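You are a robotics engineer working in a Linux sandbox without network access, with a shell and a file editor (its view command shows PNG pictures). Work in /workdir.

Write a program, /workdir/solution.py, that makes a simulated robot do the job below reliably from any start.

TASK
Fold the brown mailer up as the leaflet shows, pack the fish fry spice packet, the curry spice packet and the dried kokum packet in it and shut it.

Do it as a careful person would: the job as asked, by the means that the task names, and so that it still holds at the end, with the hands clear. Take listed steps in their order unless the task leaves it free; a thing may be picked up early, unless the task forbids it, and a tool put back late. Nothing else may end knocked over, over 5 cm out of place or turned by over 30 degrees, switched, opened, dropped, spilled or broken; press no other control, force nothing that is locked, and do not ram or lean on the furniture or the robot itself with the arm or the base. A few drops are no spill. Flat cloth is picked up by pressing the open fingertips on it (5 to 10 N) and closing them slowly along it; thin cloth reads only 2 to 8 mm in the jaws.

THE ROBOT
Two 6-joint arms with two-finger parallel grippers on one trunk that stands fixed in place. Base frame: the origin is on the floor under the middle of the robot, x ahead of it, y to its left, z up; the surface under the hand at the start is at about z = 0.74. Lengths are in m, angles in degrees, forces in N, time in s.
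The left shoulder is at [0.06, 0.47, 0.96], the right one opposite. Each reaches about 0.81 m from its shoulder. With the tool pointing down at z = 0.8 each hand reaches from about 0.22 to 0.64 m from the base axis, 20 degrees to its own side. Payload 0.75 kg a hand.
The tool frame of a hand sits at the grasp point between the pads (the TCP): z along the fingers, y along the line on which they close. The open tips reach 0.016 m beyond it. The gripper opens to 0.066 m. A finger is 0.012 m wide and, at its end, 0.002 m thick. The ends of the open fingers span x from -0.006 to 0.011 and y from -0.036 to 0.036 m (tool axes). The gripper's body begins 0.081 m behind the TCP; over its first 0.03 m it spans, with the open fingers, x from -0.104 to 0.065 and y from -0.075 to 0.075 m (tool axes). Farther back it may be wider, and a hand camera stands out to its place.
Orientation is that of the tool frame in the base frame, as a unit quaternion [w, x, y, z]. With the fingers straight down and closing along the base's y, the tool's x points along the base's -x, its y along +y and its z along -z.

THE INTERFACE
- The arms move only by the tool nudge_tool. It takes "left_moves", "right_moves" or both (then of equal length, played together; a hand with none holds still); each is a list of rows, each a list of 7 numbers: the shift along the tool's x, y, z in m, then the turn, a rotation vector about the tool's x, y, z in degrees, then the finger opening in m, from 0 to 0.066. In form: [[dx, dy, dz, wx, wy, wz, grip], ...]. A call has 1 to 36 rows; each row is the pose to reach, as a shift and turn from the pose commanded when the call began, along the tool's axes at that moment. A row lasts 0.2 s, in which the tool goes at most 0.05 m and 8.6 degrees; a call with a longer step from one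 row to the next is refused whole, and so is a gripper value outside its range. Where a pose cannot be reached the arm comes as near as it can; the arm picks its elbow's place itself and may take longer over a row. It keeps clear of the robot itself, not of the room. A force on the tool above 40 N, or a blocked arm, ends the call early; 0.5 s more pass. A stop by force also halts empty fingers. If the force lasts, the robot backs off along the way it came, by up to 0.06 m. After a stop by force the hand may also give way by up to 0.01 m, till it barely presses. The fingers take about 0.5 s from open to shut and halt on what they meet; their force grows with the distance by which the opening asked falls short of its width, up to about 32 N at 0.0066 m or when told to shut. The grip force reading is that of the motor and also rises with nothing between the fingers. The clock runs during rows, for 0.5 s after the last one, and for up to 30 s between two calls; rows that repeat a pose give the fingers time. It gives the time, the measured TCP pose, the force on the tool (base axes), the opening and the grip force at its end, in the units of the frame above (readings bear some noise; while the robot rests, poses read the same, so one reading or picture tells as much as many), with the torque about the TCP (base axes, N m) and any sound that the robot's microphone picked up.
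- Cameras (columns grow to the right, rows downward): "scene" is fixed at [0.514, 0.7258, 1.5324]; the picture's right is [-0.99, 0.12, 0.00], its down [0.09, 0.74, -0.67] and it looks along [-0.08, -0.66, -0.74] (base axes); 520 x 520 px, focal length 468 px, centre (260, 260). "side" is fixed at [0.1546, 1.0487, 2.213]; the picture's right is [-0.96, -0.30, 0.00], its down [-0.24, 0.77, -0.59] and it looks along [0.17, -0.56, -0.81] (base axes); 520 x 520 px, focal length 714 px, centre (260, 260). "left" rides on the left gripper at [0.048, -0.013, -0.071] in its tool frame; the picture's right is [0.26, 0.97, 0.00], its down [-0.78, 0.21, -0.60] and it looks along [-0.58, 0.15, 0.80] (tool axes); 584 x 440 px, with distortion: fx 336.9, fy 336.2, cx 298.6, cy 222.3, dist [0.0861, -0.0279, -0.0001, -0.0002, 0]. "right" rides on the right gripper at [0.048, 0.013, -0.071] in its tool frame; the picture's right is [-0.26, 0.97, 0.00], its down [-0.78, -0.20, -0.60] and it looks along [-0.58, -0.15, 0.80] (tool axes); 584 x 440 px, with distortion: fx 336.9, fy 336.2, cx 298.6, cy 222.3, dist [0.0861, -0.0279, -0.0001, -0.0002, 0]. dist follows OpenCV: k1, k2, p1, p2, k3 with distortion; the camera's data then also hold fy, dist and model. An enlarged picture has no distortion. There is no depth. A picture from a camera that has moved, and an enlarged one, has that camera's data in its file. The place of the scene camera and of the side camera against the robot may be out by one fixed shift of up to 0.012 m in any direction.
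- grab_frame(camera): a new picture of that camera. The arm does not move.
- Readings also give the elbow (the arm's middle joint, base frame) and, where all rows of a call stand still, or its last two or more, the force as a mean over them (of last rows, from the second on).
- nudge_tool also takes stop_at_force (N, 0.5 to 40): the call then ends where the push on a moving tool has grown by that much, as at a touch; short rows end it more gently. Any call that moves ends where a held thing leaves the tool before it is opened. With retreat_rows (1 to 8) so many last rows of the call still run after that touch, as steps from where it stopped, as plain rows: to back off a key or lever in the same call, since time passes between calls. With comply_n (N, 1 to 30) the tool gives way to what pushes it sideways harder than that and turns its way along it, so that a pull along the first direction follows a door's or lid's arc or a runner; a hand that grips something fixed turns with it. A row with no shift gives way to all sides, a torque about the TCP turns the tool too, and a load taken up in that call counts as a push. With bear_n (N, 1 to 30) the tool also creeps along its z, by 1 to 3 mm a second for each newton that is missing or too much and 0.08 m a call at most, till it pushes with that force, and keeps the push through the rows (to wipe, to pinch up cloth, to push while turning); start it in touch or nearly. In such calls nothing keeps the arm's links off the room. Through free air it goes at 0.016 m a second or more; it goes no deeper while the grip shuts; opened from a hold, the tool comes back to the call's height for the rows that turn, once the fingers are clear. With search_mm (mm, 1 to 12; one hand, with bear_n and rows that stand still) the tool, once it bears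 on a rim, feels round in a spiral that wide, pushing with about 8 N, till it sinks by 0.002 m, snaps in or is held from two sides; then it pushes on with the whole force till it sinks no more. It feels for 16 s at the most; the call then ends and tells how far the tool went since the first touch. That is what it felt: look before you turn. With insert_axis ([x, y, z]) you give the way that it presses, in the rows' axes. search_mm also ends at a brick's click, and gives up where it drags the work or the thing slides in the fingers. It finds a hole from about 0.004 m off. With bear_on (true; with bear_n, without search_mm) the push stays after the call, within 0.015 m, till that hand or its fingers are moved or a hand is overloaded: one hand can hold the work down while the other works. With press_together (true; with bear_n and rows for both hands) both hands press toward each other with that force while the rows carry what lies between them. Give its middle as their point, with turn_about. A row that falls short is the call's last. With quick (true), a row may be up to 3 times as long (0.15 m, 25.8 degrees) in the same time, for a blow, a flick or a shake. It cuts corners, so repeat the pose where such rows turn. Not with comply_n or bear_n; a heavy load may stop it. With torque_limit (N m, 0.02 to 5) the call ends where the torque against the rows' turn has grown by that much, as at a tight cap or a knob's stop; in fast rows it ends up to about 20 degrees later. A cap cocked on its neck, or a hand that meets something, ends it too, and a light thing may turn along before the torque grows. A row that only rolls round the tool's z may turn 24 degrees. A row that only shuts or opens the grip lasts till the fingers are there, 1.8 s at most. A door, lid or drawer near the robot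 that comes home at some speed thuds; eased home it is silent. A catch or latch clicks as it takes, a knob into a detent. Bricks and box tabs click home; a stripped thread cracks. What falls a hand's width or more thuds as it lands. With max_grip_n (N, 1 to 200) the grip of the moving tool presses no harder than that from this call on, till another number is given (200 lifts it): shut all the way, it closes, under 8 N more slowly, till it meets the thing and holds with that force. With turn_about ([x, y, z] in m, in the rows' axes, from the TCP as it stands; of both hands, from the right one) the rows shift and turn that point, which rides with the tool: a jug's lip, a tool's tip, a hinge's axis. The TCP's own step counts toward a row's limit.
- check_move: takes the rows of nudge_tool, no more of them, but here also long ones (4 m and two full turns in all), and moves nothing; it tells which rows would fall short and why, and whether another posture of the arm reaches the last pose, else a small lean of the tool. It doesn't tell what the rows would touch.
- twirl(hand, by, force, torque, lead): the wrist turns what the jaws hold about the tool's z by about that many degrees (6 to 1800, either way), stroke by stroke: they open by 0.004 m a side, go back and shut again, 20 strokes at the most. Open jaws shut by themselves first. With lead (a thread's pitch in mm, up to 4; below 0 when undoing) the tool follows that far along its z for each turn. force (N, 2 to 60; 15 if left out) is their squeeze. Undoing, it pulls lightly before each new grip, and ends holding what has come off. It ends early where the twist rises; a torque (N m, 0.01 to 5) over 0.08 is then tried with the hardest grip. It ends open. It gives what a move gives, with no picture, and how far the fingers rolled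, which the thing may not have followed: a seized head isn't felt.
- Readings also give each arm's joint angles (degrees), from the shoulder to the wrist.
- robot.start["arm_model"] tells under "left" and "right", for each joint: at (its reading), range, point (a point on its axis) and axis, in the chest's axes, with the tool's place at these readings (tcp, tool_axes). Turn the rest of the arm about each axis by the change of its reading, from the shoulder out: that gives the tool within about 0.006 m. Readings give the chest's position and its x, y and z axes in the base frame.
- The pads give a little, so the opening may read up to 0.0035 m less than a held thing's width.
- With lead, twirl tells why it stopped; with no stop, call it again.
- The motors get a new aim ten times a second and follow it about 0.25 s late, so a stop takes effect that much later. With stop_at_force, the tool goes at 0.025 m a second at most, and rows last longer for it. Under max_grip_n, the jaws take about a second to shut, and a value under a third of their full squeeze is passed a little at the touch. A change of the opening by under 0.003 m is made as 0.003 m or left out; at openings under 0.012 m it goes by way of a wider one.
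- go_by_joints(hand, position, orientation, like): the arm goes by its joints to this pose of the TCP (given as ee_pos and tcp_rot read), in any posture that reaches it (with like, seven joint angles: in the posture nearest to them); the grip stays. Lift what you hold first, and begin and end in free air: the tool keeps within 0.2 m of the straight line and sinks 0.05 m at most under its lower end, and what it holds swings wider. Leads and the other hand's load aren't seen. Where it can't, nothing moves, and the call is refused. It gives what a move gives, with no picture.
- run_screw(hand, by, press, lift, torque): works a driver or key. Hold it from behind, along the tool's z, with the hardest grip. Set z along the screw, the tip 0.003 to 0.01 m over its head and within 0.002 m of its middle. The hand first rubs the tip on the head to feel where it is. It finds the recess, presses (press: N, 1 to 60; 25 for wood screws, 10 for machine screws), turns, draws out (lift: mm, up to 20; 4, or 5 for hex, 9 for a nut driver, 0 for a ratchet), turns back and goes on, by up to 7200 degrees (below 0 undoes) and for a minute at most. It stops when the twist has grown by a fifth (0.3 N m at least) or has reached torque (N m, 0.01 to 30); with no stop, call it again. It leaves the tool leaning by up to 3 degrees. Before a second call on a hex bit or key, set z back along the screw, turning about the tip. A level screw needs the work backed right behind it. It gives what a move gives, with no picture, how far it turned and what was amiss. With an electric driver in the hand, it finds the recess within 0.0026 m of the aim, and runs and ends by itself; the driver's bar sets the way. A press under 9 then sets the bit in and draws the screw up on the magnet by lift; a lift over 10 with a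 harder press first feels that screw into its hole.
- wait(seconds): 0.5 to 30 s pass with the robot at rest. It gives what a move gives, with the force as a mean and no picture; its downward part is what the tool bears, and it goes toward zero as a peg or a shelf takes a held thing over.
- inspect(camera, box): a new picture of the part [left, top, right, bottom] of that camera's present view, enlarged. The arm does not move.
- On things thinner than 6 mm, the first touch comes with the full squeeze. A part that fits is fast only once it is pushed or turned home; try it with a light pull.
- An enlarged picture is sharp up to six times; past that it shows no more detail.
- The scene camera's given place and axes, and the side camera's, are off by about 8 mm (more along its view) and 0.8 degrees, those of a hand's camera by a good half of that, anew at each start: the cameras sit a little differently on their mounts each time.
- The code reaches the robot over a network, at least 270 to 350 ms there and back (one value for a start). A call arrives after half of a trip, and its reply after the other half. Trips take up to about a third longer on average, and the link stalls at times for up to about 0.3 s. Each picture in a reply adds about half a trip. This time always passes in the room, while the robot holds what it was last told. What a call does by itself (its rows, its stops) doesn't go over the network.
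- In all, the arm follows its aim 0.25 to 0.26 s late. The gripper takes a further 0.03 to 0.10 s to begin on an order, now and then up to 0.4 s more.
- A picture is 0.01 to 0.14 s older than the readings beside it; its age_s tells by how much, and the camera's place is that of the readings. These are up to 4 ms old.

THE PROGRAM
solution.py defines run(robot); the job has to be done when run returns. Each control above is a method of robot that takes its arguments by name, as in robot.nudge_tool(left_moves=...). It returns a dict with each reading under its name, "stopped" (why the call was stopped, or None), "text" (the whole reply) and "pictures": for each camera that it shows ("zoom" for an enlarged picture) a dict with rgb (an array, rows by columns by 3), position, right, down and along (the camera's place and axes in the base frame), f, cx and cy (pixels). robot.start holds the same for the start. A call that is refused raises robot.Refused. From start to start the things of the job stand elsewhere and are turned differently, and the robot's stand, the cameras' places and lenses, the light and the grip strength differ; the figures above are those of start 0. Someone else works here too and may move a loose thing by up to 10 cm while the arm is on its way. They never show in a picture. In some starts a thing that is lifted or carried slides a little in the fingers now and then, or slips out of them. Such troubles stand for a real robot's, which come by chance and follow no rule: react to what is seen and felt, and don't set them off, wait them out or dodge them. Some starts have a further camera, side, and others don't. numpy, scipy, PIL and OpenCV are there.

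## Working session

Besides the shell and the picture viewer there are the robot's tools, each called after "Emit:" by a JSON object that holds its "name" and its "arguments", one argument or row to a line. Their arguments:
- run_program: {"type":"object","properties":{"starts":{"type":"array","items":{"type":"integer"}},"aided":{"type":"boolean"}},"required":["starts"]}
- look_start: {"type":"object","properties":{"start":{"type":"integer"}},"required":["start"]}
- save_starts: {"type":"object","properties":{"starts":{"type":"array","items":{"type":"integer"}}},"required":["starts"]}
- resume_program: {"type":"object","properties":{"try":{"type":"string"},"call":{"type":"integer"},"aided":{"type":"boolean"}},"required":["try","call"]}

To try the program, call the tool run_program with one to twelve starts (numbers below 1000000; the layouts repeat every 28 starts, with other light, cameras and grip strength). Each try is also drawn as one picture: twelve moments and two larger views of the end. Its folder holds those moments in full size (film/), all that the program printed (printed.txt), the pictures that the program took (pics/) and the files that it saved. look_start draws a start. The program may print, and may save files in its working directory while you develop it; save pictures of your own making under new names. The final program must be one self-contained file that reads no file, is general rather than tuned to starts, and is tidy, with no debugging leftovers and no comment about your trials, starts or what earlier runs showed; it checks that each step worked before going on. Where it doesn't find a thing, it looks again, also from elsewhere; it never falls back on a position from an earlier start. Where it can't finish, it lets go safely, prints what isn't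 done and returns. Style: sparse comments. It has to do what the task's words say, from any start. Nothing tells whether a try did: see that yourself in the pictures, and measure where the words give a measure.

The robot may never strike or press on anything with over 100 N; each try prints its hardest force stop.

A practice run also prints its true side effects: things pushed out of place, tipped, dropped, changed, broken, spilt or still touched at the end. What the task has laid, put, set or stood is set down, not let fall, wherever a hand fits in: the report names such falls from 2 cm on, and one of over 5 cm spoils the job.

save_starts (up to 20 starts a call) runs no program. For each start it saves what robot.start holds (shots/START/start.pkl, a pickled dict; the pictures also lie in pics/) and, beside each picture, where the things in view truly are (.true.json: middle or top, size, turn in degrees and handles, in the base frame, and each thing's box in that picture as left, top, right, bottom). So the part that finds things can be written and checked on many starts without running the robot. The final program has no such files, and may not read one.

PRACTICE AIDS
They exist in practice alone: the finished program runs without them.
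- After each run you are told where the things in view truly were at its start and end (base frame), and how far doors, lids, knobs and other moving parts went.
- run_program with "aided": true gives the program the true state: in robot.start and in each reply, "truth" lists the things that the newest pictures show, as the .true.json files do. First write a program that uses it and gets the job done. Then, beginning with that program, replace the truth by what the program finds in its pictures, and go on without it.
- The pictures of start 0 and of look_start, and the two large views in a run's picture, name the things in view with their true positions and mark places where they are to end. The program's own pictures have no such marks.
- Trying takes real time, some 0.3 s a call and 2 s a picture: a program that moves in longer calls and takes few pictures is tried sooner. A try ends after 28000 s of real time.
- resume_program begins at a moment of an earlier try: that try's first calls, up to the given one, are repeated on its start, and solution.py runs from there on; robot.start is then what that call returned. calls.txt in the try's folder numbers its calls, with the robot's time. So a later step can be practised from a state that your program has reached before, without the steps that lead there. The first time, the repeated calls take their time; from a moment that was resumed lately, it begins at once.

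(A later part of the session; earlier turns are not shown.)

```bash
cd /workdir && ls -la . src tools && cat mk.sh && cat src/a_core.py src/b_model.py
```

```text
.:
total 148
drwxr-xr-x 10 agent agent  4096 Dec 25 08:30 .
drwxr-xr-x 22 root  root   4096 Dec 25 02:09 ..
-rwxr-xr-x  1 agent agent   200 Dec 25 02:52 lg
-rwxr-xr-x  1 agent agent   597 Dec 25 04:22 mk.sh
-rwxr-xr-x  1 agent agent   181 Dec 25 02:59 nt
drwxr-xr-x  2 agent agent  4096 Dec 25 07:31 old
drwxr-xr-x  2 agent agent  4096 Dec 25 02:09 pics
drwxr-xr-x 65 agent agent  4096 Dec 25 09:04 runs
drwxr-xr-x 30 agent agent  4096 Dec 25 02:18 shots
-rw-r--r--  1 agent agent 93662 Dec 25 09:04 solution.py
drwxr-xr-x  2 agent agent  4096 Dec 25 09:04 src
drwxr-xr-x  3 agent agent  4096 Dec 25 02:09 start0
drwxr-xr-x  2 agent agent  4096 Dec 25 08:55 tools
drwxr-xr-x  2 agent agent  4096 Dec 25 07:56 view
-rwxr-xr-x  1 agent agent   558 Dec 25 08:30 zm

src:
total 80
drwxr-xr-x  2 agent agent  4096 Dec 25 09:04 .
drwxr-xr-x 10 agent agent  4096 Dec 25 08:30 ..
-rw-r--r--  1 agent agent 11886 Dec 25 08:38 a_core.py
-rw-r--r--  1 agent agent  2361 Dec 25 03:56 b_model.py
-rw-r--r--  1 agent agent 18310 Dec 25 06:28 c_sight.py
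-rw-r--r--  1 agent agent 22667 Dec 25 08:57 m_steps.py
-rw-r--r--  1 agent agent  1060 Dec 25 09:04 x_exp.py
-rw-r--r--  1 agent agent  4889 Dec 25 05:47 z_dev.py

tools:
total 68
drwxr-xr-x  2 agent agent 4096 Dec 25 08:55 .
drwxr-xr-x 10 agent agent 4096 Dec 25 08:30 ..
-rw-r--r--  1 agent agent 3435 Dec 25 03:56 b.py
-rw-r--r--  1 agent agent  899 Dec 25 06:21 c.py
-rw-r--r--  1 agent agent 3770 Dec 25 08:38 dry.py
-rw-r--r--  1 agent agent 1425 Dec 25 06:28 ev.py
-rw-r--r--  1 agent agent  902 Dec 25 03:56 lay.py
-rw-r--r--  1 agent agent 5732 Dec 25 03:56 model.py
-rw-r--r--  1 agent agent  695 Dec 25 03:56 mont.py
-rw-r--r--  1 agent agent  378 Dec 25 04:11 ortho.py
-rw-r--r--  1 agent agent  876 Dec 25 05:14 ov.py
-rw-r--r--  1 agent agent 1152 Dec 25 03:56 plot.py
-rw-r--r--  1 agent agent  634 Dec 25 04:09 sv.py
-rw-r--r--  1 agent agent  745 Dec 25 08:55 tab.py
-rw-r--r--  1 agent agent 1266 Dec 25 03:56 top.py
-rw-r--r--  1 agent agent 1110 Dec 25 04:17 v.py
#!/usr/bin/env python3
# ./mk.sh [stop=STAGE] [from=RUNPREFIX:CHECKPOINT[:STAGE]]
import sys,glob,pickle,base64,ast
o=dict(a.split('=') for a in sys.argv[1:]); s=''.join(open(f).read() for f in sorted(glob.glob('/workdir/src/*.py'))); R=None
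if 'from' in o:
    r,c,*st=o['from'].split(':'); d=sorted(glob.glob(f'/workdir/runs/{r}*'))[-1]; b=pickle.load(open(d+'/check.pkl','rb'))[c]; R=((st or [c])[0],base64.b64encode(b).decode()); print('resume',d.split('/')[-1],'call',pickle.loads(b)['n'])
s+=f'STOP={o.get("stop")!r}\nRESUME={R!r}\n'; ast.parse(s); open('/workdir/solution.py','w').write(s)
"""Folds a roll-end mailer, packs three packets into it and shuts it."""
import re

import cv2
import numpy as np
from scipy.linalg import block_diag
from scipy.ndimage import gaussian_filter1d, minimum_filter1d
from scipy.spatial.transform import Rotation

TABLE = 0.74
OPEN = 0.066
TIP = np.array([0.0028, 0, 0.016])
UP = np.array([0.0, 0.0, 1.0])


class Trouble(Exception):
    """A step that could not be done."""


def rot(vector):
    return cv2.Rodrigues(np.asarray(vector, float))[0]


def rotvec(matrix):
    return Rotation.from_matrix(matrix).as_rotvec()


def rot_y(degrees):
    c, s = np.cos(np.radians(degrees)), np.sin(np.radians(degrees))
    return np.array([[c, 0, s], [0, 1, 0], [-s, 0, c]])


def rot_z(degrees):
    c, s = np.cos(np.radians(degrees)), np.sin(np.radians(degrees))
    return np.array([[c, -s, 0], [s, c, 0], [0, 0, 1]])


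def tool(heading, tilt=0, roll=0):
    """Tool axes: the fingers lean out of the vertical by tilt, towards heading."""
    return rot_z(heading) @ rot_y(180 - tilt) @ rot_z(roll)


def lowest(axes):
    """How far a fingertip's lowest corner lies under its middle."""
    return np.abs(axes[2, :2]) @ [0.0047, 0.002]


def between(a, b, step, turn):
    """Poses (position, axes, opening) after a, up to b, in even steps."""
    w = rotvec(a[1].T @ b[1])
    n = int(np.ceil(max(1, np.linalg.norm(b[0] - a[0]) / step, np.degrees(np.linalg.norm(w)) / turn)))
    return [(a[0] + (b[0] - a[0]) * t, a[1] @ rot(w * t), a[2] + (b[2] - a[2]) * t)
            for t in np.arange(1, n + 1) / n]


# ---------------------------------------------------------------- arms

class Arm:
    """One arm, with its sag, joint friction and softness allowed for."""

    UPPER, BEND, FORE, HAND = 0.30594, 11.31, 0.3, 0.1996
    LOW = np.array([-172, -100, 5, -172, 8, -172])
    HIGH = np.array([172, 68, 175, 172, 123, 172])
    STIFFNESS = np.array([1.1, 5.5, 4.3, 1.0, 1.0, 0.2])

    def __init__(self, rig, name):
        self.rig, self.name = rig, name
        self.side = 1 if name == 'left' else -1
        self.shoulder = np.array([0.06, 0.47 * self.side, 0.96])
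        self.error = np.zeros(9)
        self.way = np.zeros(6)
        self.reset(min(OPEN, self.width()))

    def reset(self, grip):
        self.sent, self.aim = (*self.reading(), grip), (*self.read(), grip)
        self.q = self.strained = self.joints()
        self.push, self.unsure = np.zeros(3), True

    def reading(self):
        w, x, y, z = self.rig.state[self.name + '_tcp_rot']
        return np.array(self.rig.state[self.name + '_ee_pos']), Rotation.from_quat([x, y, z, w]).as_matrix()

    def read(self, error=None):
        """Where the tool truly is, given the errors of the six joint readings and of the shoulder's place."""
        error = self.error if error is None else error
        p, axes = self.reading()
        (a, plain), (b, true) = self.links(self.joints())[:2], self.links(self.joints() + error[:6])[:2]
        return p + b - a + error[6:], true @ plain.T @ axes

    def tip(self, finger=0):
        """Where one fingertip, or the middle between both, truly is."""
        p, axes = self.read()
        return p + axes @ (TIP + [0, self.side * finger * self.width() / 2, 0])

    def joints(self):
        return np.delete(self.rig.state[self.name + '_joint angles'], 2)

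    def width(self):
        return self.rig.state[self.name + '_width']

    def force(self):
        return np.array(self.rig.state[self.name + '_contact_force'])

    def links(self, q):
        """Tool position and axes, and each joint's point and axis."""
        waist = rot_z(-self.side * q[0])
        upper = waist @ rot_y(q[1])
        fore = upper @ rot_y(q[2])
        rolled = fore @ rot_z(-self.side * q[3])
        axes = rolled @ rot_y(q[4]) @ rot_z(-self.side * q[5])
        elbow = self.shoulder + upper @ [0.06, 0, 0.3]
        wrist = elbow + fore[:, 2] * self.FORE
        points = np.array([self.shoulder, self.shoulder, elbow, wrist, wrist, wrist])
        spins = np.array([-self.side * UP, waist[:, 1], waist[:, 1], -self.side * fore[:, 2],
                          rolled[:, 1], -self.side * axes[:, 2]])
        return wrist + axes[:, 2] * self.HAND, axes, points, spins

    def solve(self, p, axes, slack=0):
        """Joint readings for a true tool pose, or None; the last joint may stay short by slack."""
        d = p - self.error[6:] - axes[:, 2] * self.HAND - self.shoulder
        span = np.linalg.norm(d)
        if not 0.12 < span < self.UPPER + self.FORE - 0.006:
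            return None
        heading = np.degrees(np.arctan2(d[1], d[0]))
        slope = np.degrees(np.arccos(d[2] / span))
        upper, fore = (np.degrees(np.arccos((a * a + span * span - b * b) / (2 * a * span)))
                       for a, b in ((self.UPPER, self.FORE), (self.FORE, self.UPPER)))
        lift = slope - upper - self.BEND
        m = (rot_z(heading) @ rot_y(slope + fore)).T @ axes
        a, b, c = np.degrees([np.arctan2(m[1, 2], m[0, 2]), np.arccos(np.clip(m[2, 2], -1, 1)),
                              np.arctan2(m[2, 1], -m[2, 0])])
        q = np.array([-self.side * heading, lift, slope + fore - lift, -self.side * a, b, -self.side * c])
        q -= self.error[:6]
        q[5] = np.clip(q[5], -170, 170) if abs(q[5]) < 170 + slack else q[5]
        return q if np.all((q > self.LOW) & (q < self.HIGH)) else None

    def nearest(self, p, axes):
        """Joint readings for a pose, with the tool leaning a little about its tip where that is needed to reach."""
        tip = p + axes @ TIP
        spin = np.cross(axes[:, 2], tip - self.shoulder)
        for lean in np.arange(0, 12, 0.5):
            leaning = rot(spin * np.radians(lean) / np.linalg.norm(spin)) @ axes
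            q = self.solve(tip - leaning @ TIP, leaning, 9)
            if q is not None:
                if lean or abs(q[5]) == 170: say('LEAN', self.name, lean, q[5].round(), tip.round(2))  #dev
                return q
        raise Trouble(f'the {self.name} hand cannot reach {p.round(2)}')

    def pointing(self, tip):
        """An easy pose with the shut fingers' tip at a point."""
        out = (tip - self.shoulder)[:2]
        axes = tool(np.degrees(np.arctan2(out[1], out[0])), np.interp(np.linalg.norm(out), (0.45, 0.72), (8, 40)))
        return tip - axes @ TIP, axes, 0.0

    def command(self, pose, push):
        """The pose to ask for so that the arm rests at pose and pushes with push."""
        q = self.nearest(*pose[:2])
        p, _, points, spins = self.links(q)
        lever = np.cross(spins, p - points)
        strained = q + lever @ push / self.STIFFNESS
        self.way = np.clip(self.way + (strained - self.strained) / 0.1, -1, 1)
        self.q, self.strained = q, strained
        elbow, wrist, hand = (np.hypot(*(x - self.shoulder)[:2]) for x in (points[2], points[3], p))
        load = 0.4 * elbow + 0.4 * wrist + 0.2 * hand
        sag = np.array([0, 3.35 * load, 1.35 * (0.7 * wrist + 0.3 * hand - elbow),
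                        -1.5 * lever[3, 2], -lever[4, 2], 0])
        friction = np.array([0.15, 0.05 + 2 * load, 0.43, 0.18, 0.2, 0.18])
        return (*self.links(strained - sag + friction * self.way)[:2], pose[2])

    def rows(self, poses, push=(0, 0, 0), step=0.035, turn=7.5, dwell=0):
        """Rows through the poses; the push goes over evenly into the new one."""
        path = [self.aim]
        for pose in poses:
            path += between(path[-1], pose, step, turn)
        quick = 3 if step > 0.05 else 1
        rows = [self.sent]
        for i, pose in enumerate(path[1:], 1):
            now = self.push + (np.array(push) - self.push) * i / (len(path) - 1)
            rows += between(rows[-1], self.command(pose, now), 0.049 * quick, 8.5 * quick)
        self.aim, self.sent, self.push = path[-1], rows[-1], np.array(push, float)
        return rows[1:] + rows[-1:] * round(dwell / 0.2)

    def go(self, *poses, **options):
        self.rig.go({self: poses}, **options)

    def shifted(self, shift=(0, 0, 0), grip=None):
        return self.aim[0] + shift, self.aim[1], self.aim[2] if grip is None else grip

    def route(self, pose):
        """Poses on the straight way in joint space to a pose."""
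        goal = self.nearest(*pose[:2])
        n = int(np.abs(goal - self.q).max() / 17) + 1
        poses = []
        for t in np.arange(1, n + 1) / n:
            p, axes = self.links(self.q + (goal - self.q) * t + self.error[:6])[:2]
            p += self.error[6:]
            p[2] = max(p[2], min(pose[0][2], self.aim[0][2]))
            poses.append((p, axes, pose[2]))
        return poses

    def travel(self, pose):
        self.rig.travel({self: pose})

    def jump(self, pose):
        """Go by joints, after which the commanded pose is known exactly."""
        p, axes, _ = self.command(pose, np.zeros(3))
        x, y, z, w = map(float, Rotation.from_matrix(axes).as_quat())
        self.rig.state = self.rig.robot.go_by_joints(
            hand=self.name, position=p.tolist(), orientation=[w, x, y, z], like=np.insert(self.q, 2, 0).tolist())
        self.sent, self.aim, self.push = (p, axes, self.aim[2]), (*pose[:2], self.aim[2]), np.zeros(3)
        self.unsure = False
        self.rig.log([self])  #dev


class Rig:
    """The robot's two arms and its latest readings."""

    def __init__(self, robot):
        self.robot, self.state = robot, robot.start
        self.left, self.right = Arm(self, 'left'), Arm(self, 'right')
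        self.clicks = 0

    def play(self, moves, **options):
        """Play the rows of one or both arms: {arm: (pose commanded before, rows)}."""
        count = max(len(rows) for _, rows in moves.values())
        left = {arm: [start] + rows + rows[-1:] * (count - len(rows)) for arm, (start, rows) in moves.items()}
        while count > 0:
            call = {arm.name + '_moves': [
                [*map(float, (*(axes.T @ (q - p)), *np.degrees(rotvec(axes.T @ r)), np.clip(grip, 0, OPEN)))]
                for q, r, grip in rows[:36]] for arm, ((p, axes, _), *rows) in left.items()}
            self.state = self.robot.nudge_tool(**call, **options)
            self.log(moves)  #dev
            self.clicks += 'click' in self.state.get('heard', '')
            for arm in moves:
                arm.unsure |= any(key.startswith(arm.name + ' hand out of reach') for key in self.state)
            stop = self.state['stopped']
            if not stop:
                left = {arm: rows[36:] for arm, rows in left.items()}
            elif 'left the tool' in stop:
                row = int(re.search(r'row (\d+)', stop)[1])
                left = {arm: left[arm][max(1, row - 1):] if arm in left else [arm.sent] * (count + 2 - max(2, row))
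                        for arm in (self.left, self.right)}
                left = {arm: [(*arm.reading(), rows[0][2])] + rows for arm, rows in left.items()}
            else:
                for arm in (self.left, self.right):
                    arm.reset(arm.aim[2])
                raise Trouble('a move was cut short')
            count = min(map(len, left.values())) - 1

    def go(self, paths, push=(0, 0, 0), **options):
        """Move one or both arms through their poses: {arm: poses}."""
        self.play({arm: (arm.sent, arm.rows(poses, push[arm] if isinstance(push, dict) else push, **options))
                   for arm, poses in paths.items()})

    def travel(self, goals):
        """Move one or both arms quickly through free air: {arm: pose}."""
        self.play({arm: (arm.sent, arm.rows(arm.route(pose), step=0.09, turn=22, dwell=0.2))
                   for arm, pose in goals.items()}, quick=True)
        for arm in goals:
            if arm.unsure or np.linalg.norm(arm.read()[0] - arm.aim[0]) > 0.009:
                note('jump', arm.name, arm.unsure, ((arm.read()[0] - arm.aim[0]) * 1e3).round())  #dev
                arm.jump(arm.aim)


# ---------------------------------------------------------------- the mailer's shape

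def die_cut():
    """Panels of the flat blank: parent, a point on the crease, its axis, outline.

    The frame's origin is the middle of the base; x runs from front to back, y to the left.
    """
    def rect(x0, x1, y0, y1):
        return [(x0, y0), (x1, y0), (x1, y1), (x0, y1)]

    panels = {
        'base': (None, None, None, rect(-0.0515, 0.0515, -0.103, 0.103)),
        'front': ('base', (-0.0515, 0), (0, 1), rect(-0.125, -0.0515, -0.1, 0.1)),
        'back': ('base', (0.0515, 0), (0, -1), rect(0.0515, 0.125, -0.1, 0.1)),
        'lid': ('back', (0.125, 0), (0, -1), rect(0.125, 0.224, -0.0924, 0.0924)),
        'tuck': ('lid', (0.224, 0), (0, -1), [(0.224, -0.088), (0.272, -0.088), (0.286, -0.082), (0.292, -0.068),
                                              (0.292, 0.068), (0.286, 0.082), (0.272, 0.088), (0.224, 0.088)]),
    }
    ear = [(0.0545, 0.1), (0.1225, 0.1), (0.1225, 0.12), (0.105, 0.148), (0.0545, 0.148)]
    for n, s in (('l', 1), ('r', -1)):
        for name, parent, outline in (
                ('fe', 'front', [(-x, y) for x, y in ear]),
                ('be', 'back', ear),
                ('out', 'base', rect(-0.053, 0.053, 0.1032, 0.1763)),
                ('top', n + 'out', rect(-0.049, 0.049, 0.1763, 0.1833)),
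                ('in', n + 'top', [(-0.049, 0.1833), (0.049, 0.1833), (0.0465, 0.2555), (-0.0465, 0.2555)]),
                ('wing', 'lid', [(0.127, 0.0924), (0.217, 0.0924), (0.194, 0.156), (0.17, 0.155), (0.143, 0.126)])):
            panels[n + name] = (parent, (0, s * outline[0][1]), (s, 0), [(x, s * y) for x, y in outline])
    return panels


PANELS = die_cut()
HALF = 0.0015


def frames(angles):
    """Turn and shift of each panel, for crease angles in degrees."""
    result = {'base': (np.eye(3), UP * HALF)}
    for name, (parent, point, axis, _) in PANELS.items():
        if parent:
            axes, shift = result[parent]
            turn, point = rot(np.radians(angles.get(name, 0)) * np.array([*axis, 0])), np.array([*point, 0])
            result[name] = (axes @ turn, shift + axes @ (point - turn @ point))
    return result


def on(angles, name, x, y, z=0.0):
    """Where a point of the flat blank gets to."""
    axes, shift = frames(angles)[name]
    return axes @ [x, y, z] + shift
```

```bash
cd /workdir && cat src/c_sight.py
```

```text
# ---------------------------------------------------------------- fitting shapes to pictures

class Picture:
    """A camera picture as brightness and warmth of colour, with the dark robot masked out."""

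    def __init__(self, shot):
        self.rgb = shot['rgb']
        self.place = np.array(shot['position'], float)
        self.axes = np.column_stack([shot['right'], shot['down'], shot['along']])
        self.focal = np.array([shot['f'], shot.get('fy', shot['f'])])
        self.centre = np.array([shot['cx'], shot['cy']]) - 0.5
        self.bend = shot.get('dist', (0, 0))[:2]
        self.logs = np.log(cv2.GaussianBlur(self.rgb.astype(np.float32), (0, 0), 0.7) + 4)
        self.light = self.logs.mean(2)
        self.warm = self.logs[..., 0] - self.logs[..., 2]
        tint = np.maximum(0, cv2.GaussianBlur(self.warm, (0, 0), 2) - np.percentile(self.warm, 20) - 0.05)
        dark = (self.light + 3 * tint < np.percentile(self.light, 75) - 0.9).astype(np.uint8)
        dark = cv2.morphologyEx(dark, cv2.MORPH_OPEN, np.ones((7, 7)))
        self.free = 1 - cv2.dilate(dark, np.ones((9, 9))).astype(np.float32)

    def pixels(self, points):
        """Where points given in the camera's axes appear."""
        flat = points[..., :2] / np.maximum(points[..., 2:], 1e-3)
        square = np.minimum((flat ** 2).sum(-1, keepdims=True), 1.5)
        return flat * (1 + self.bend[0] * square + self.bend[1] * square ** 2) * self.focal + self.centre

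    def hide(self, points):
        """Mask out a solid whose corners are given in the camera's axes."""
        hull = cv2.convexHull(self.pixels(points).round().astype(np.int32))
        cv2.fillConvexPoly(self.free, hull, 0)
        cv2.polylines(self.free, [hull], True, 0, 7)

    def sample(self, layer, pixels):
        flat = pixels.reshape(len(pixels), -1, 2).astype(np.float32)
        values = cv2.remap(layer, flat[..., 0], flat[..., 1], cv2.INTER_LINEAR)
        return values.reshape(pixels.shape[:-1] + layer.shape[2:])

    def across(self, ends, normals, offsets, *layers):
        """Mean profiles of the layers across line pieces."""
        line = ends[:, :1] + (ends[:, 1:] - ends[:, :1]) * np.linspace(0, 1, 9)[:, None]
        grid = line[:, :, None] + (offsets[..., None] * normals[:, None])[:, None]
        return [self.sample(layer, grid).mean(1) for layer in layers]


def drop(profiles, width):
    """Height of a downward step at each place of the profiles."""
    return -2.5 * width * gaussian_filter1d(profiles, width, axis=1, order=1)


def dip(profiles, width):
    return 2.8 * width ** 2 * gaussian_filter1d(profiles, width, axis=1, order=2)


def peaks(scores, offsets, count=5):
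    """Offsets and heights of each profile's highest peaks."""
    before, here, after = scores[:, :-2], scores[:, 1:-1], scores[:, 2:]
    heights = np.where((here > before) & (here >= after) & (before > 0) & (after > 0), here, 0)
    places = offsets[:, 1:-1] + (offsets[:, 1:2] - offsets[:, :1]) * (before - after) / np.minimum(
        2 * (before - 2 * here + after), -1e-6)
    best = np.argsort(-heights, 1)[:, :count]
    return np.take_along_axis(places, best, 1), np.take_along_axis(heights, best, 1)


def associate(slopes, places, odds, noise, mean, cov, beam=60):
    """Kalman filter over the pieces that follows the likeliest choices among their peaks."""
    means, covs, scores = mean[None], cov[None], np.zeros(1)
    for i in np.argsort(-odds.max(1) ** 2 / (odds.sum(1) + 1)):
        gains = covs @ slopes[i]
        spread = (gains @ slopes[i] + noise[i] ** 2)[:, None]
        errors = places[i] - (means @ slopes[i])[:, None]
        options = np.log(odds[i] + 1e-9) - errors ** 2 / (2 * spread) - np.log(2 * np.pi * spread) / 2
        options = np.column_stack([options, np.full(len(means), MISSED)])
        settled = spread < 4 * noise[i] ** 2
        options[settled & (options < options.max(1, keepdims=True))] = -np.inf
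        options += scores[:, None]
        best = np.argsort(-options.ravel())[:beam]
        parent, choice = np.divmod(best[options.ravel()[best] > options.max() - 25], options.shape[1])
        step = gains[parent] / spread[parent] * (choice < odds.shape[1])[:, None]
        means = means[parent] + step * errors[parent, choice % odds.shape[1]][:, None]
        covs = covs[parent] - step[:, :, None] * gains[parent][:, None]
        scores = options[parent, choice]
    return means[0], covs[0], scores[0]


MISSED = -0.7


def fit(picture, shape, mean, cov, limit=60, rounds=3):
    """Improve an estimate so that the shape's lines lie on those of the picture.

    shape(x) picks line pieces and returns a function that gives their ends in the camera's axes,
    a point on the inner side of each, and a function that rates profiles across them.
    """
    x, result = mean, (mean, cov, 0.0)
    for turn in range(rounds):
        ends_at, inner, rate = shape(x)
        points = ends_at(x)
        ends = picture.pixels(points)
        middle, run = ends.mean(1), ends[:, 1] - ends[:, 0]
        length = np.linalg.norm(run, axis=1)
        normals = run[:, ::-1] * [1, -1] / (length[:, None] + 1e-9)
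        normals *= np.where(((picture.pixels(inner) - middle) * normals).sum(1) > 0, -1, 1)[:, None]
        slopes = np.column_stack([((picture.pixels(ends_at(x + 1e-5 * e)).mean(1) - middle) * normals).sum(1) / 1e-5
                                  for e in np.eye(len(x))])
        doubt = np.sqrt(((slopes @ cov) * slopes).sum(1))
        reach = np.clip(3 * doubt, 5, limit) if turn < rounds - 1 else np.full(len(doubt), 5)
        spacing = np.clip(0.0008 * picture.focal[0] / np.maximum(points[:, :, 2].mean(1), 0.02), 1, 2.5)
        offsets = spacing[:, None] * np.arange(-reach.max() - 6, reach.max() + 7)
        scores, worth, noise = rate(ends, normals, offsets)
        scores = scores * (np.abs(offsets) < (reach + 3 * spacing)[:, None])
        places, heights = peaks(scores, offsets)
        odds = worth[:, None] * np.minimum(heights, 1.3) ** 2 * np.minimum(length / 15, 1)[:, None]
        use = (points[:, :, 2].min(1) > 0.03) & (length > 4) & (odds.max(1) > 0.5)
        if not use.any():
            break
        step, after, score = associate(slopes[use], places[use], odds[use], (noise * spacing)[use], mean - x, cov)
        picture.shown = ends, normals, use, places, odds, slopes @ step  #dev
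        x = x + step
        result = x, after, score
    return result


def cut_lines():
    """Short pieces of the blank's edges and creases: panel, both ends, outward direction, is a crease."""
    pieces = []
    for index, (name, (_, _, _, outline)) in enumerate(PANELS.items()):
        corners = np.array(outline)
        hinges = [(np.array(point), np.array(axis)) for other, (parent, point, axis, _) in PANELS.items()
                  if parent and name in (other, parent)]
        for a, b in zip(corners, np.roll(corners, -1, 0)):
            length = np.linalg.norm(b - a)
            way = (b - a) / length
            out = way[::-1] * [1, -1]
            out *= np.sign(out @ (a - corners.mean(0)))
            crease = [i for i, (point, axis) in enumerate(hinges) if abs(axis @ out) < 1e-6 and abs((a - point) @ out) < 1e-3]
            if length < 0.018 or crease and (name == 'base' or crease[0] > 0):
                continue
            cuts = np.linspace(0.003, length - 0.003, max(1, round(length / 0.024)) + 1)
            pieces += [(index, [a + way * s, a + way * t], out, bool(crease)) for s, t in zip(cuts, cuts[1:])]
    base = list(PANELS).index('base')
    pieces += [(base, [(-0.009, y), (0.009, y)], (0, np.sign(y)), True) for y in (SLOT, -SLOT)]
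    panel, ends, out, crease = map(np.array, zip(*pieces))
    return panel, np.pad(ends, ((0, 0), (0, 0), (0, 1))), np.pad(out, ((0, 0), (0, 1))), crease


SLOT = 0.0972
LINES = cut_lines()


def depths(rays, axes, shifts):
    """How far along the rays, in their own lengths, each panel is met."""
    result = np.full((len(PANELS), len(rays)), np.inf)
    for i, (_, _, _, outline) in enumerate(PANELS.values()):
        t = (shifts[i] @ axes[i][:, 2]) / (rays @ axes[i][:, 2] + 1e-12)
        local = ((rays * t[:, None] - shifts[i]) @ axes[i])[:, None, :2] - outline
        sides = np.roll(outline, -1, 0) - np.array(outline)
        turns = np.sign(sides[:, 0] * local[..., 1] - sides[:, 1] * local[..., 0])
        inside = (np.abs(turns.sum(1)) == len(outline)) & (t > 0)
        result[i, inside] = t[inside]
    return result


def mailer_shape(picture, placed, angles):
    """The mailer's visible lines; placed(x) gives each panel's axes and shift in the camera's axes."""
    def shape(x):
        panel, ends, out, crease = LINES
        bend = np.clip(np.r_[0, angles(x)][panel], -100, 100) * crease
        axes, shifts = placed(x)
        middle = np.einsum('nij,nj->ni', axes[panel], ends.mean(1)) + shifts[panel]
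        outward = np.einsum('nij,nj->ni', axes[panel], out)
        facing = -np.sign((axes[panel][:, :, 2] * middle).sum(1))
        distance = np.linalg.norm(middle, axis=1)
        seen = depths(middle, axes, shifts).min(0) > 1 - 0.005 / distance
        backed = np.isfinite(depths(middle + outward * 0.004, axes, shifts).min(0))
        slant = -(outward * middle).sum(1) / distance * ~crease
        mitre = UP - out * np.tan(np.radians(bend / 2))[:, None]
        pick = np.r_[np.flatnonzero(seen), np.flatnonzero(seen & (slant > 0.25))]
        cut = np.arange(len(pick)) >= seen.sum()
        side = np.where((slant[pick] > 0) & ~cut, -1, 1) * facing[pick]
        ends = ends[pick] + (side[:, None] * HALF * mitre[pick])[:, None]
        panel, crease, backed, bent = panel[pick], crease[pick], backed[pick], np.abs(bend[pick]) > 20

        def ends_at(y):
            axes, shifts = placed(y)
            return np.einsum('nij,nkj->nki', axes[panel], ends) + shifts[panel][:, None]

        def rate(pixels, normals, offsets):
            light, warm, free = picture.across(pixels, normals, offsets, picture.light, picture.warm, picture.free)
            outline = (1.5 * drop(warm, 1.6) - 0.5 * drop(warm, 4.5)) / 0.18
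            line = dip(light, 1.8) / np.where(crease, 0.06, 0.15)[:, None]
            step = drop(light, 1.2) / 0.2
            scores = np.select([kind[:, None] for kind in (cut, crease & bent, crease, backed)],
                               [0.6 * step, 0.5 * line + 1.5 * np.abs(step), line, np.maximum(line, np.abs(step))], outline)
            scores = scores * (minimum_filter1d(free, 5, axis=1) > 0.8)
            return scores, np.where(crease | backed | cut, 15, 40), np.where(backed & ~crease, 1.3, 0.9)

        return ends_at, (middle - outward * 0.004)[pick], rate
    return shape


def finger_edge(side, front, outer, back):
    """Point on one of an open finger's four long edges, so far back from its tip, in the tool's axes."""
    return [0.0075 + 0.215 * back if front else -0.002 - 0.346 * back,
            side * (0.0357 + 0.4 * back if outer else 0.033 + 0.092 * back), 0.016 - back]


def finger_shape(picture, seen):
    """The outline of the open fingers; seen(x, points) takes points from the tool's axes to the camera's."""
    ends = []
    for side in (1, -1):
        ends += [[finger_edge(side, edge, edge, back + step) for step in (0.001, 0.008)]
                 for edge in (True, False) for back in (0, 0.008, 0.016, 0.024)]
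        ends += [[(x + step, side * 0.033, 0.016) for step in (0, 0.0038)] for x in (-0.001, 0.0028)]
    ends = np.array(ends)
    back = 0.02 - ends[:, :, 2].mean(1)
    inner = np.column_stack([np.full(len(ends), 0.003), np.sign(ends[:, 0, 1]) * (0.034 + 0.2 * back), 0.016 - back])

    def rate(pixels, normals, offsets):
        light, = picture.across(pixels, normals, offsets, picture.light)
        within = ((pixels > 3) & (pixels < np.array(picture.light.shape[::-1]) - 4)).all((1, 2))
        return -drop(light, 1.0) / 0.7 * within[:, None], np.full(len(light), 60), np.full(len(light), 0.8)

    return lambda x: (lambda y: seen(y, ends), seen(x, inner), rate)


def find_blank(picture, place, axes):
    """The place and turn at which the flat blank's outline best matches a picture."""
    cell, first = 0.004, np.array([-0.2, -0.5])
    grid = np.stack(np.meshgrid(*(a + cell * np.arange(330) for a in first), [TABLE], indexing='ij'), -1)[:, :, 0]
    local = (grid - place) @ axes
    pixels = picture.pixels(local)
    warm = cv2.GaussianBlur(picture.sample(picture.warm, pixels), (0, 0), 1.5)
    free = cv2.erode(picture.sample(picture.free, pixels), np.ones((5, 5))) * (local[..., 2] > 0.1)
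    slope = np.stack(np.gradient(warm), -1)
    slope *= (free / np.maximum(np.linalg.norm(slope, axis=-1), 0.025))[..., None]
    slope = cv2.GaussianBlur(slope, (0, 0), 1)
    _, ends, out, crease = LINES
    flat = [np.array(a) for a in zip(*frames({}).values())]
    bare = ~crease & np.isinf(depths(ends.mean(1) + out * 0.004 - UP, flat[0], flat[1] - UP).min(0))
    best = (-np.inf, None)
    for yaw in range(-75, 76, 3):
        scores = np.zeros((170, 170))
        for point, normal in zip(ends.mean(1)[bare] @ rot_z(yaw).T, out[bare] @ rot_z(yaw).T):
            i, j = 80 + np.round(point[:2] / cell).astype(int)
            scores -= slope[i:i + 170, j:j + 170] @ normal[:2]
        if scores.max() > best[0]:
            best = (scores.max(), [*(first + cell * (80 + np.array(np.unravel_index(scores.argmax(), scores.shape)))), yaw])
    return best[1]


class Scene:
    """One joint estimate of the arms' and cameras' errors, the mailer's place and its creases' angles."""

    CREASES = list(PANELS)[1:]
    ARM = [0.4, 0.4, 0.5, 2.5, 2.5, 2.5] + [0.0025] * 3 + [0.005] * 3 + [0.005] * 3
    JITTER = [0.0008] * 3 + [0.003] * 3
    POSE = slice(30, 33)

    def __init__(self, rig):
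        self.rig = rig
        self.cov = np.diag(self.ARM * 2 + [1, 1, 90] + [0.2] * len(self.CREASES)) ** 2
        self.x = np.zeros(len(self.cov))
        self.mounted = set()

    @property
    def pose(self):
        return self.x[self.POSE].copy()

    @property
    def angles(self):
        return dict(zip(self.CREASES, self.x[33:]))

    def assume(self, index, value, doubt):
        self.x[index] = value
        self.cov[index] = self.cov[:, index] = 0
        self.cov[index, index] = doubt ** 2

    def expect(self, doubt, **angles):
        for name, angle in angles.items():
            self.assume(33 + self.CREASES.index(name), angle, doubt)

    def expect_pose(self, pose=None, shift=0.006, turn=2.5):
        for i, (value, doubt) in enumerate(zip(self.pose if pose is None else pose, (shift, shift, turn))):
            self.assume(30 + i, value, doubt)

    def camera(self, arm, picture):
        """Functions of the estimate: the camera's place and axes in the tool's frame and in the room."""
        p, axes = arm.reading()
        place, turned = axes.T @ (picture.place - p), axes.T @ picture.axes
        first = 0 if arm.side > 0 else 15

        def on_tool(x):
            return place + x[first + 9:first + 12], rot(x[first + 12:first + 15]) @ turned

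        def in_room(x):
            (p, axes), (c, view) = arm.read(x[first:first + 9]), on_tool(x)
            jitter = np.r_[x[len(self.x):], np.zeros(6)]
            return p + axes @ c + jitter[:3], rot(jitter[3:6]) @ axes @ view

        return on_tool, in_room

    def snap(self, arm):
        """Take a picture with the fingers open; the first ones also show how the camera sits on the hand."""
        picture = Picture(self.rig.robot.grab_frame(camera=arm.name)['pictures'][arm.name])
        on_tool, in_room = self.camera(arm, picture)

        def seen(x, points):
            place, axes = on_tool(x)
            return (points - place) @ axes

        if arm not in self.mounted:
            x, cov, score = fit(picture, finger_shape(picture, seen), self.x, self.cov)
            note(f'fingers {score:.0f}')  #dev
            if score > 25:
                self.x, self.cov = x, cov
                self.mounted.add(arm)
        for side in (1, -1):
            picture.hide(seen(self.x, np.array([finger_edge(side, front, outer, back) for front in (True, False)
                                                for outer in (True, False) for back in (0, 0.055)])))
        return picture, in_room

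    def loosen(self):
        """Allow for the mailer having shifted and its raised panels having settled."""
        raised = [on(self.angles, name, *np.mean(PANELS[name][3], 0))[2] > 0.004 for name in self.CREASES]
        self.cov += np.diag(np.r_[np.zeros(30), 0.003, 0.003, 1, 3 * np.array(raised)]) ** 2

    def look(self, arm, search=False, needed=15, **guesses):
        """Fit the mailer to a new picture from this hand, and tell whether it was made out.

        Guesses give for some creases a row of angles to start from; the best fit counts.
        """
        picture, in_room = self.snap(arm)
        if search:
            self.expect_pose(find_blank(picture, *in_room(self.x)), 0.03, 4)

        def placed(x):
            place, axes = in_room(x)
            turn, origin = rot_z(x[32]), np.array([x[30], x[31], TABLE])
            turns, shifts = map(np.array, zip(*frames(dict(zip(self.CREASES, x[33:]))).values()))
            return axes.T @ turn @ turns, (shifts @ turn.T + origin - place) @ axes

        n, fits = len(self.x), []
        BEFORE.append(dict(x=self.x.copy(), cov=self.cov.copy(), shot=len(SHOTS) - 1, guesses=guesses))  #dev
        for angles in zip(*guesses.values()) if guesses else [()]:
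            self.expect(9, **dict(zip(guesses, angles)))
            fits.append(fit(picture, mailer_shape(picture, placed, lambda x: x[33:n]), np.r_[self.x, np.zeros(6)],
                            block_diag(self.cov, np.diag(self.JITTER) ** 2), 25 if search else 60))
            fits[-1] += (getattr(picture, 'shown', None),)  #dev
        self.scores = [round(f[2]) for f in fits]  #dev
        x, cov, score = max(fits, key=lambda result: result[2])[:3]
        self.picture, self.score, picture.shown = picture, score, max(fits, key=lambda result: result[2])[3]  #dev
        if score >= needed:
            self.x, self.cov = x[:n], cov[:n, :n]
            self.rig.left.error, self.rig.right.error = x[:9], x[15:24]
        self.report(arm)  #dev
        return score >= needed
```

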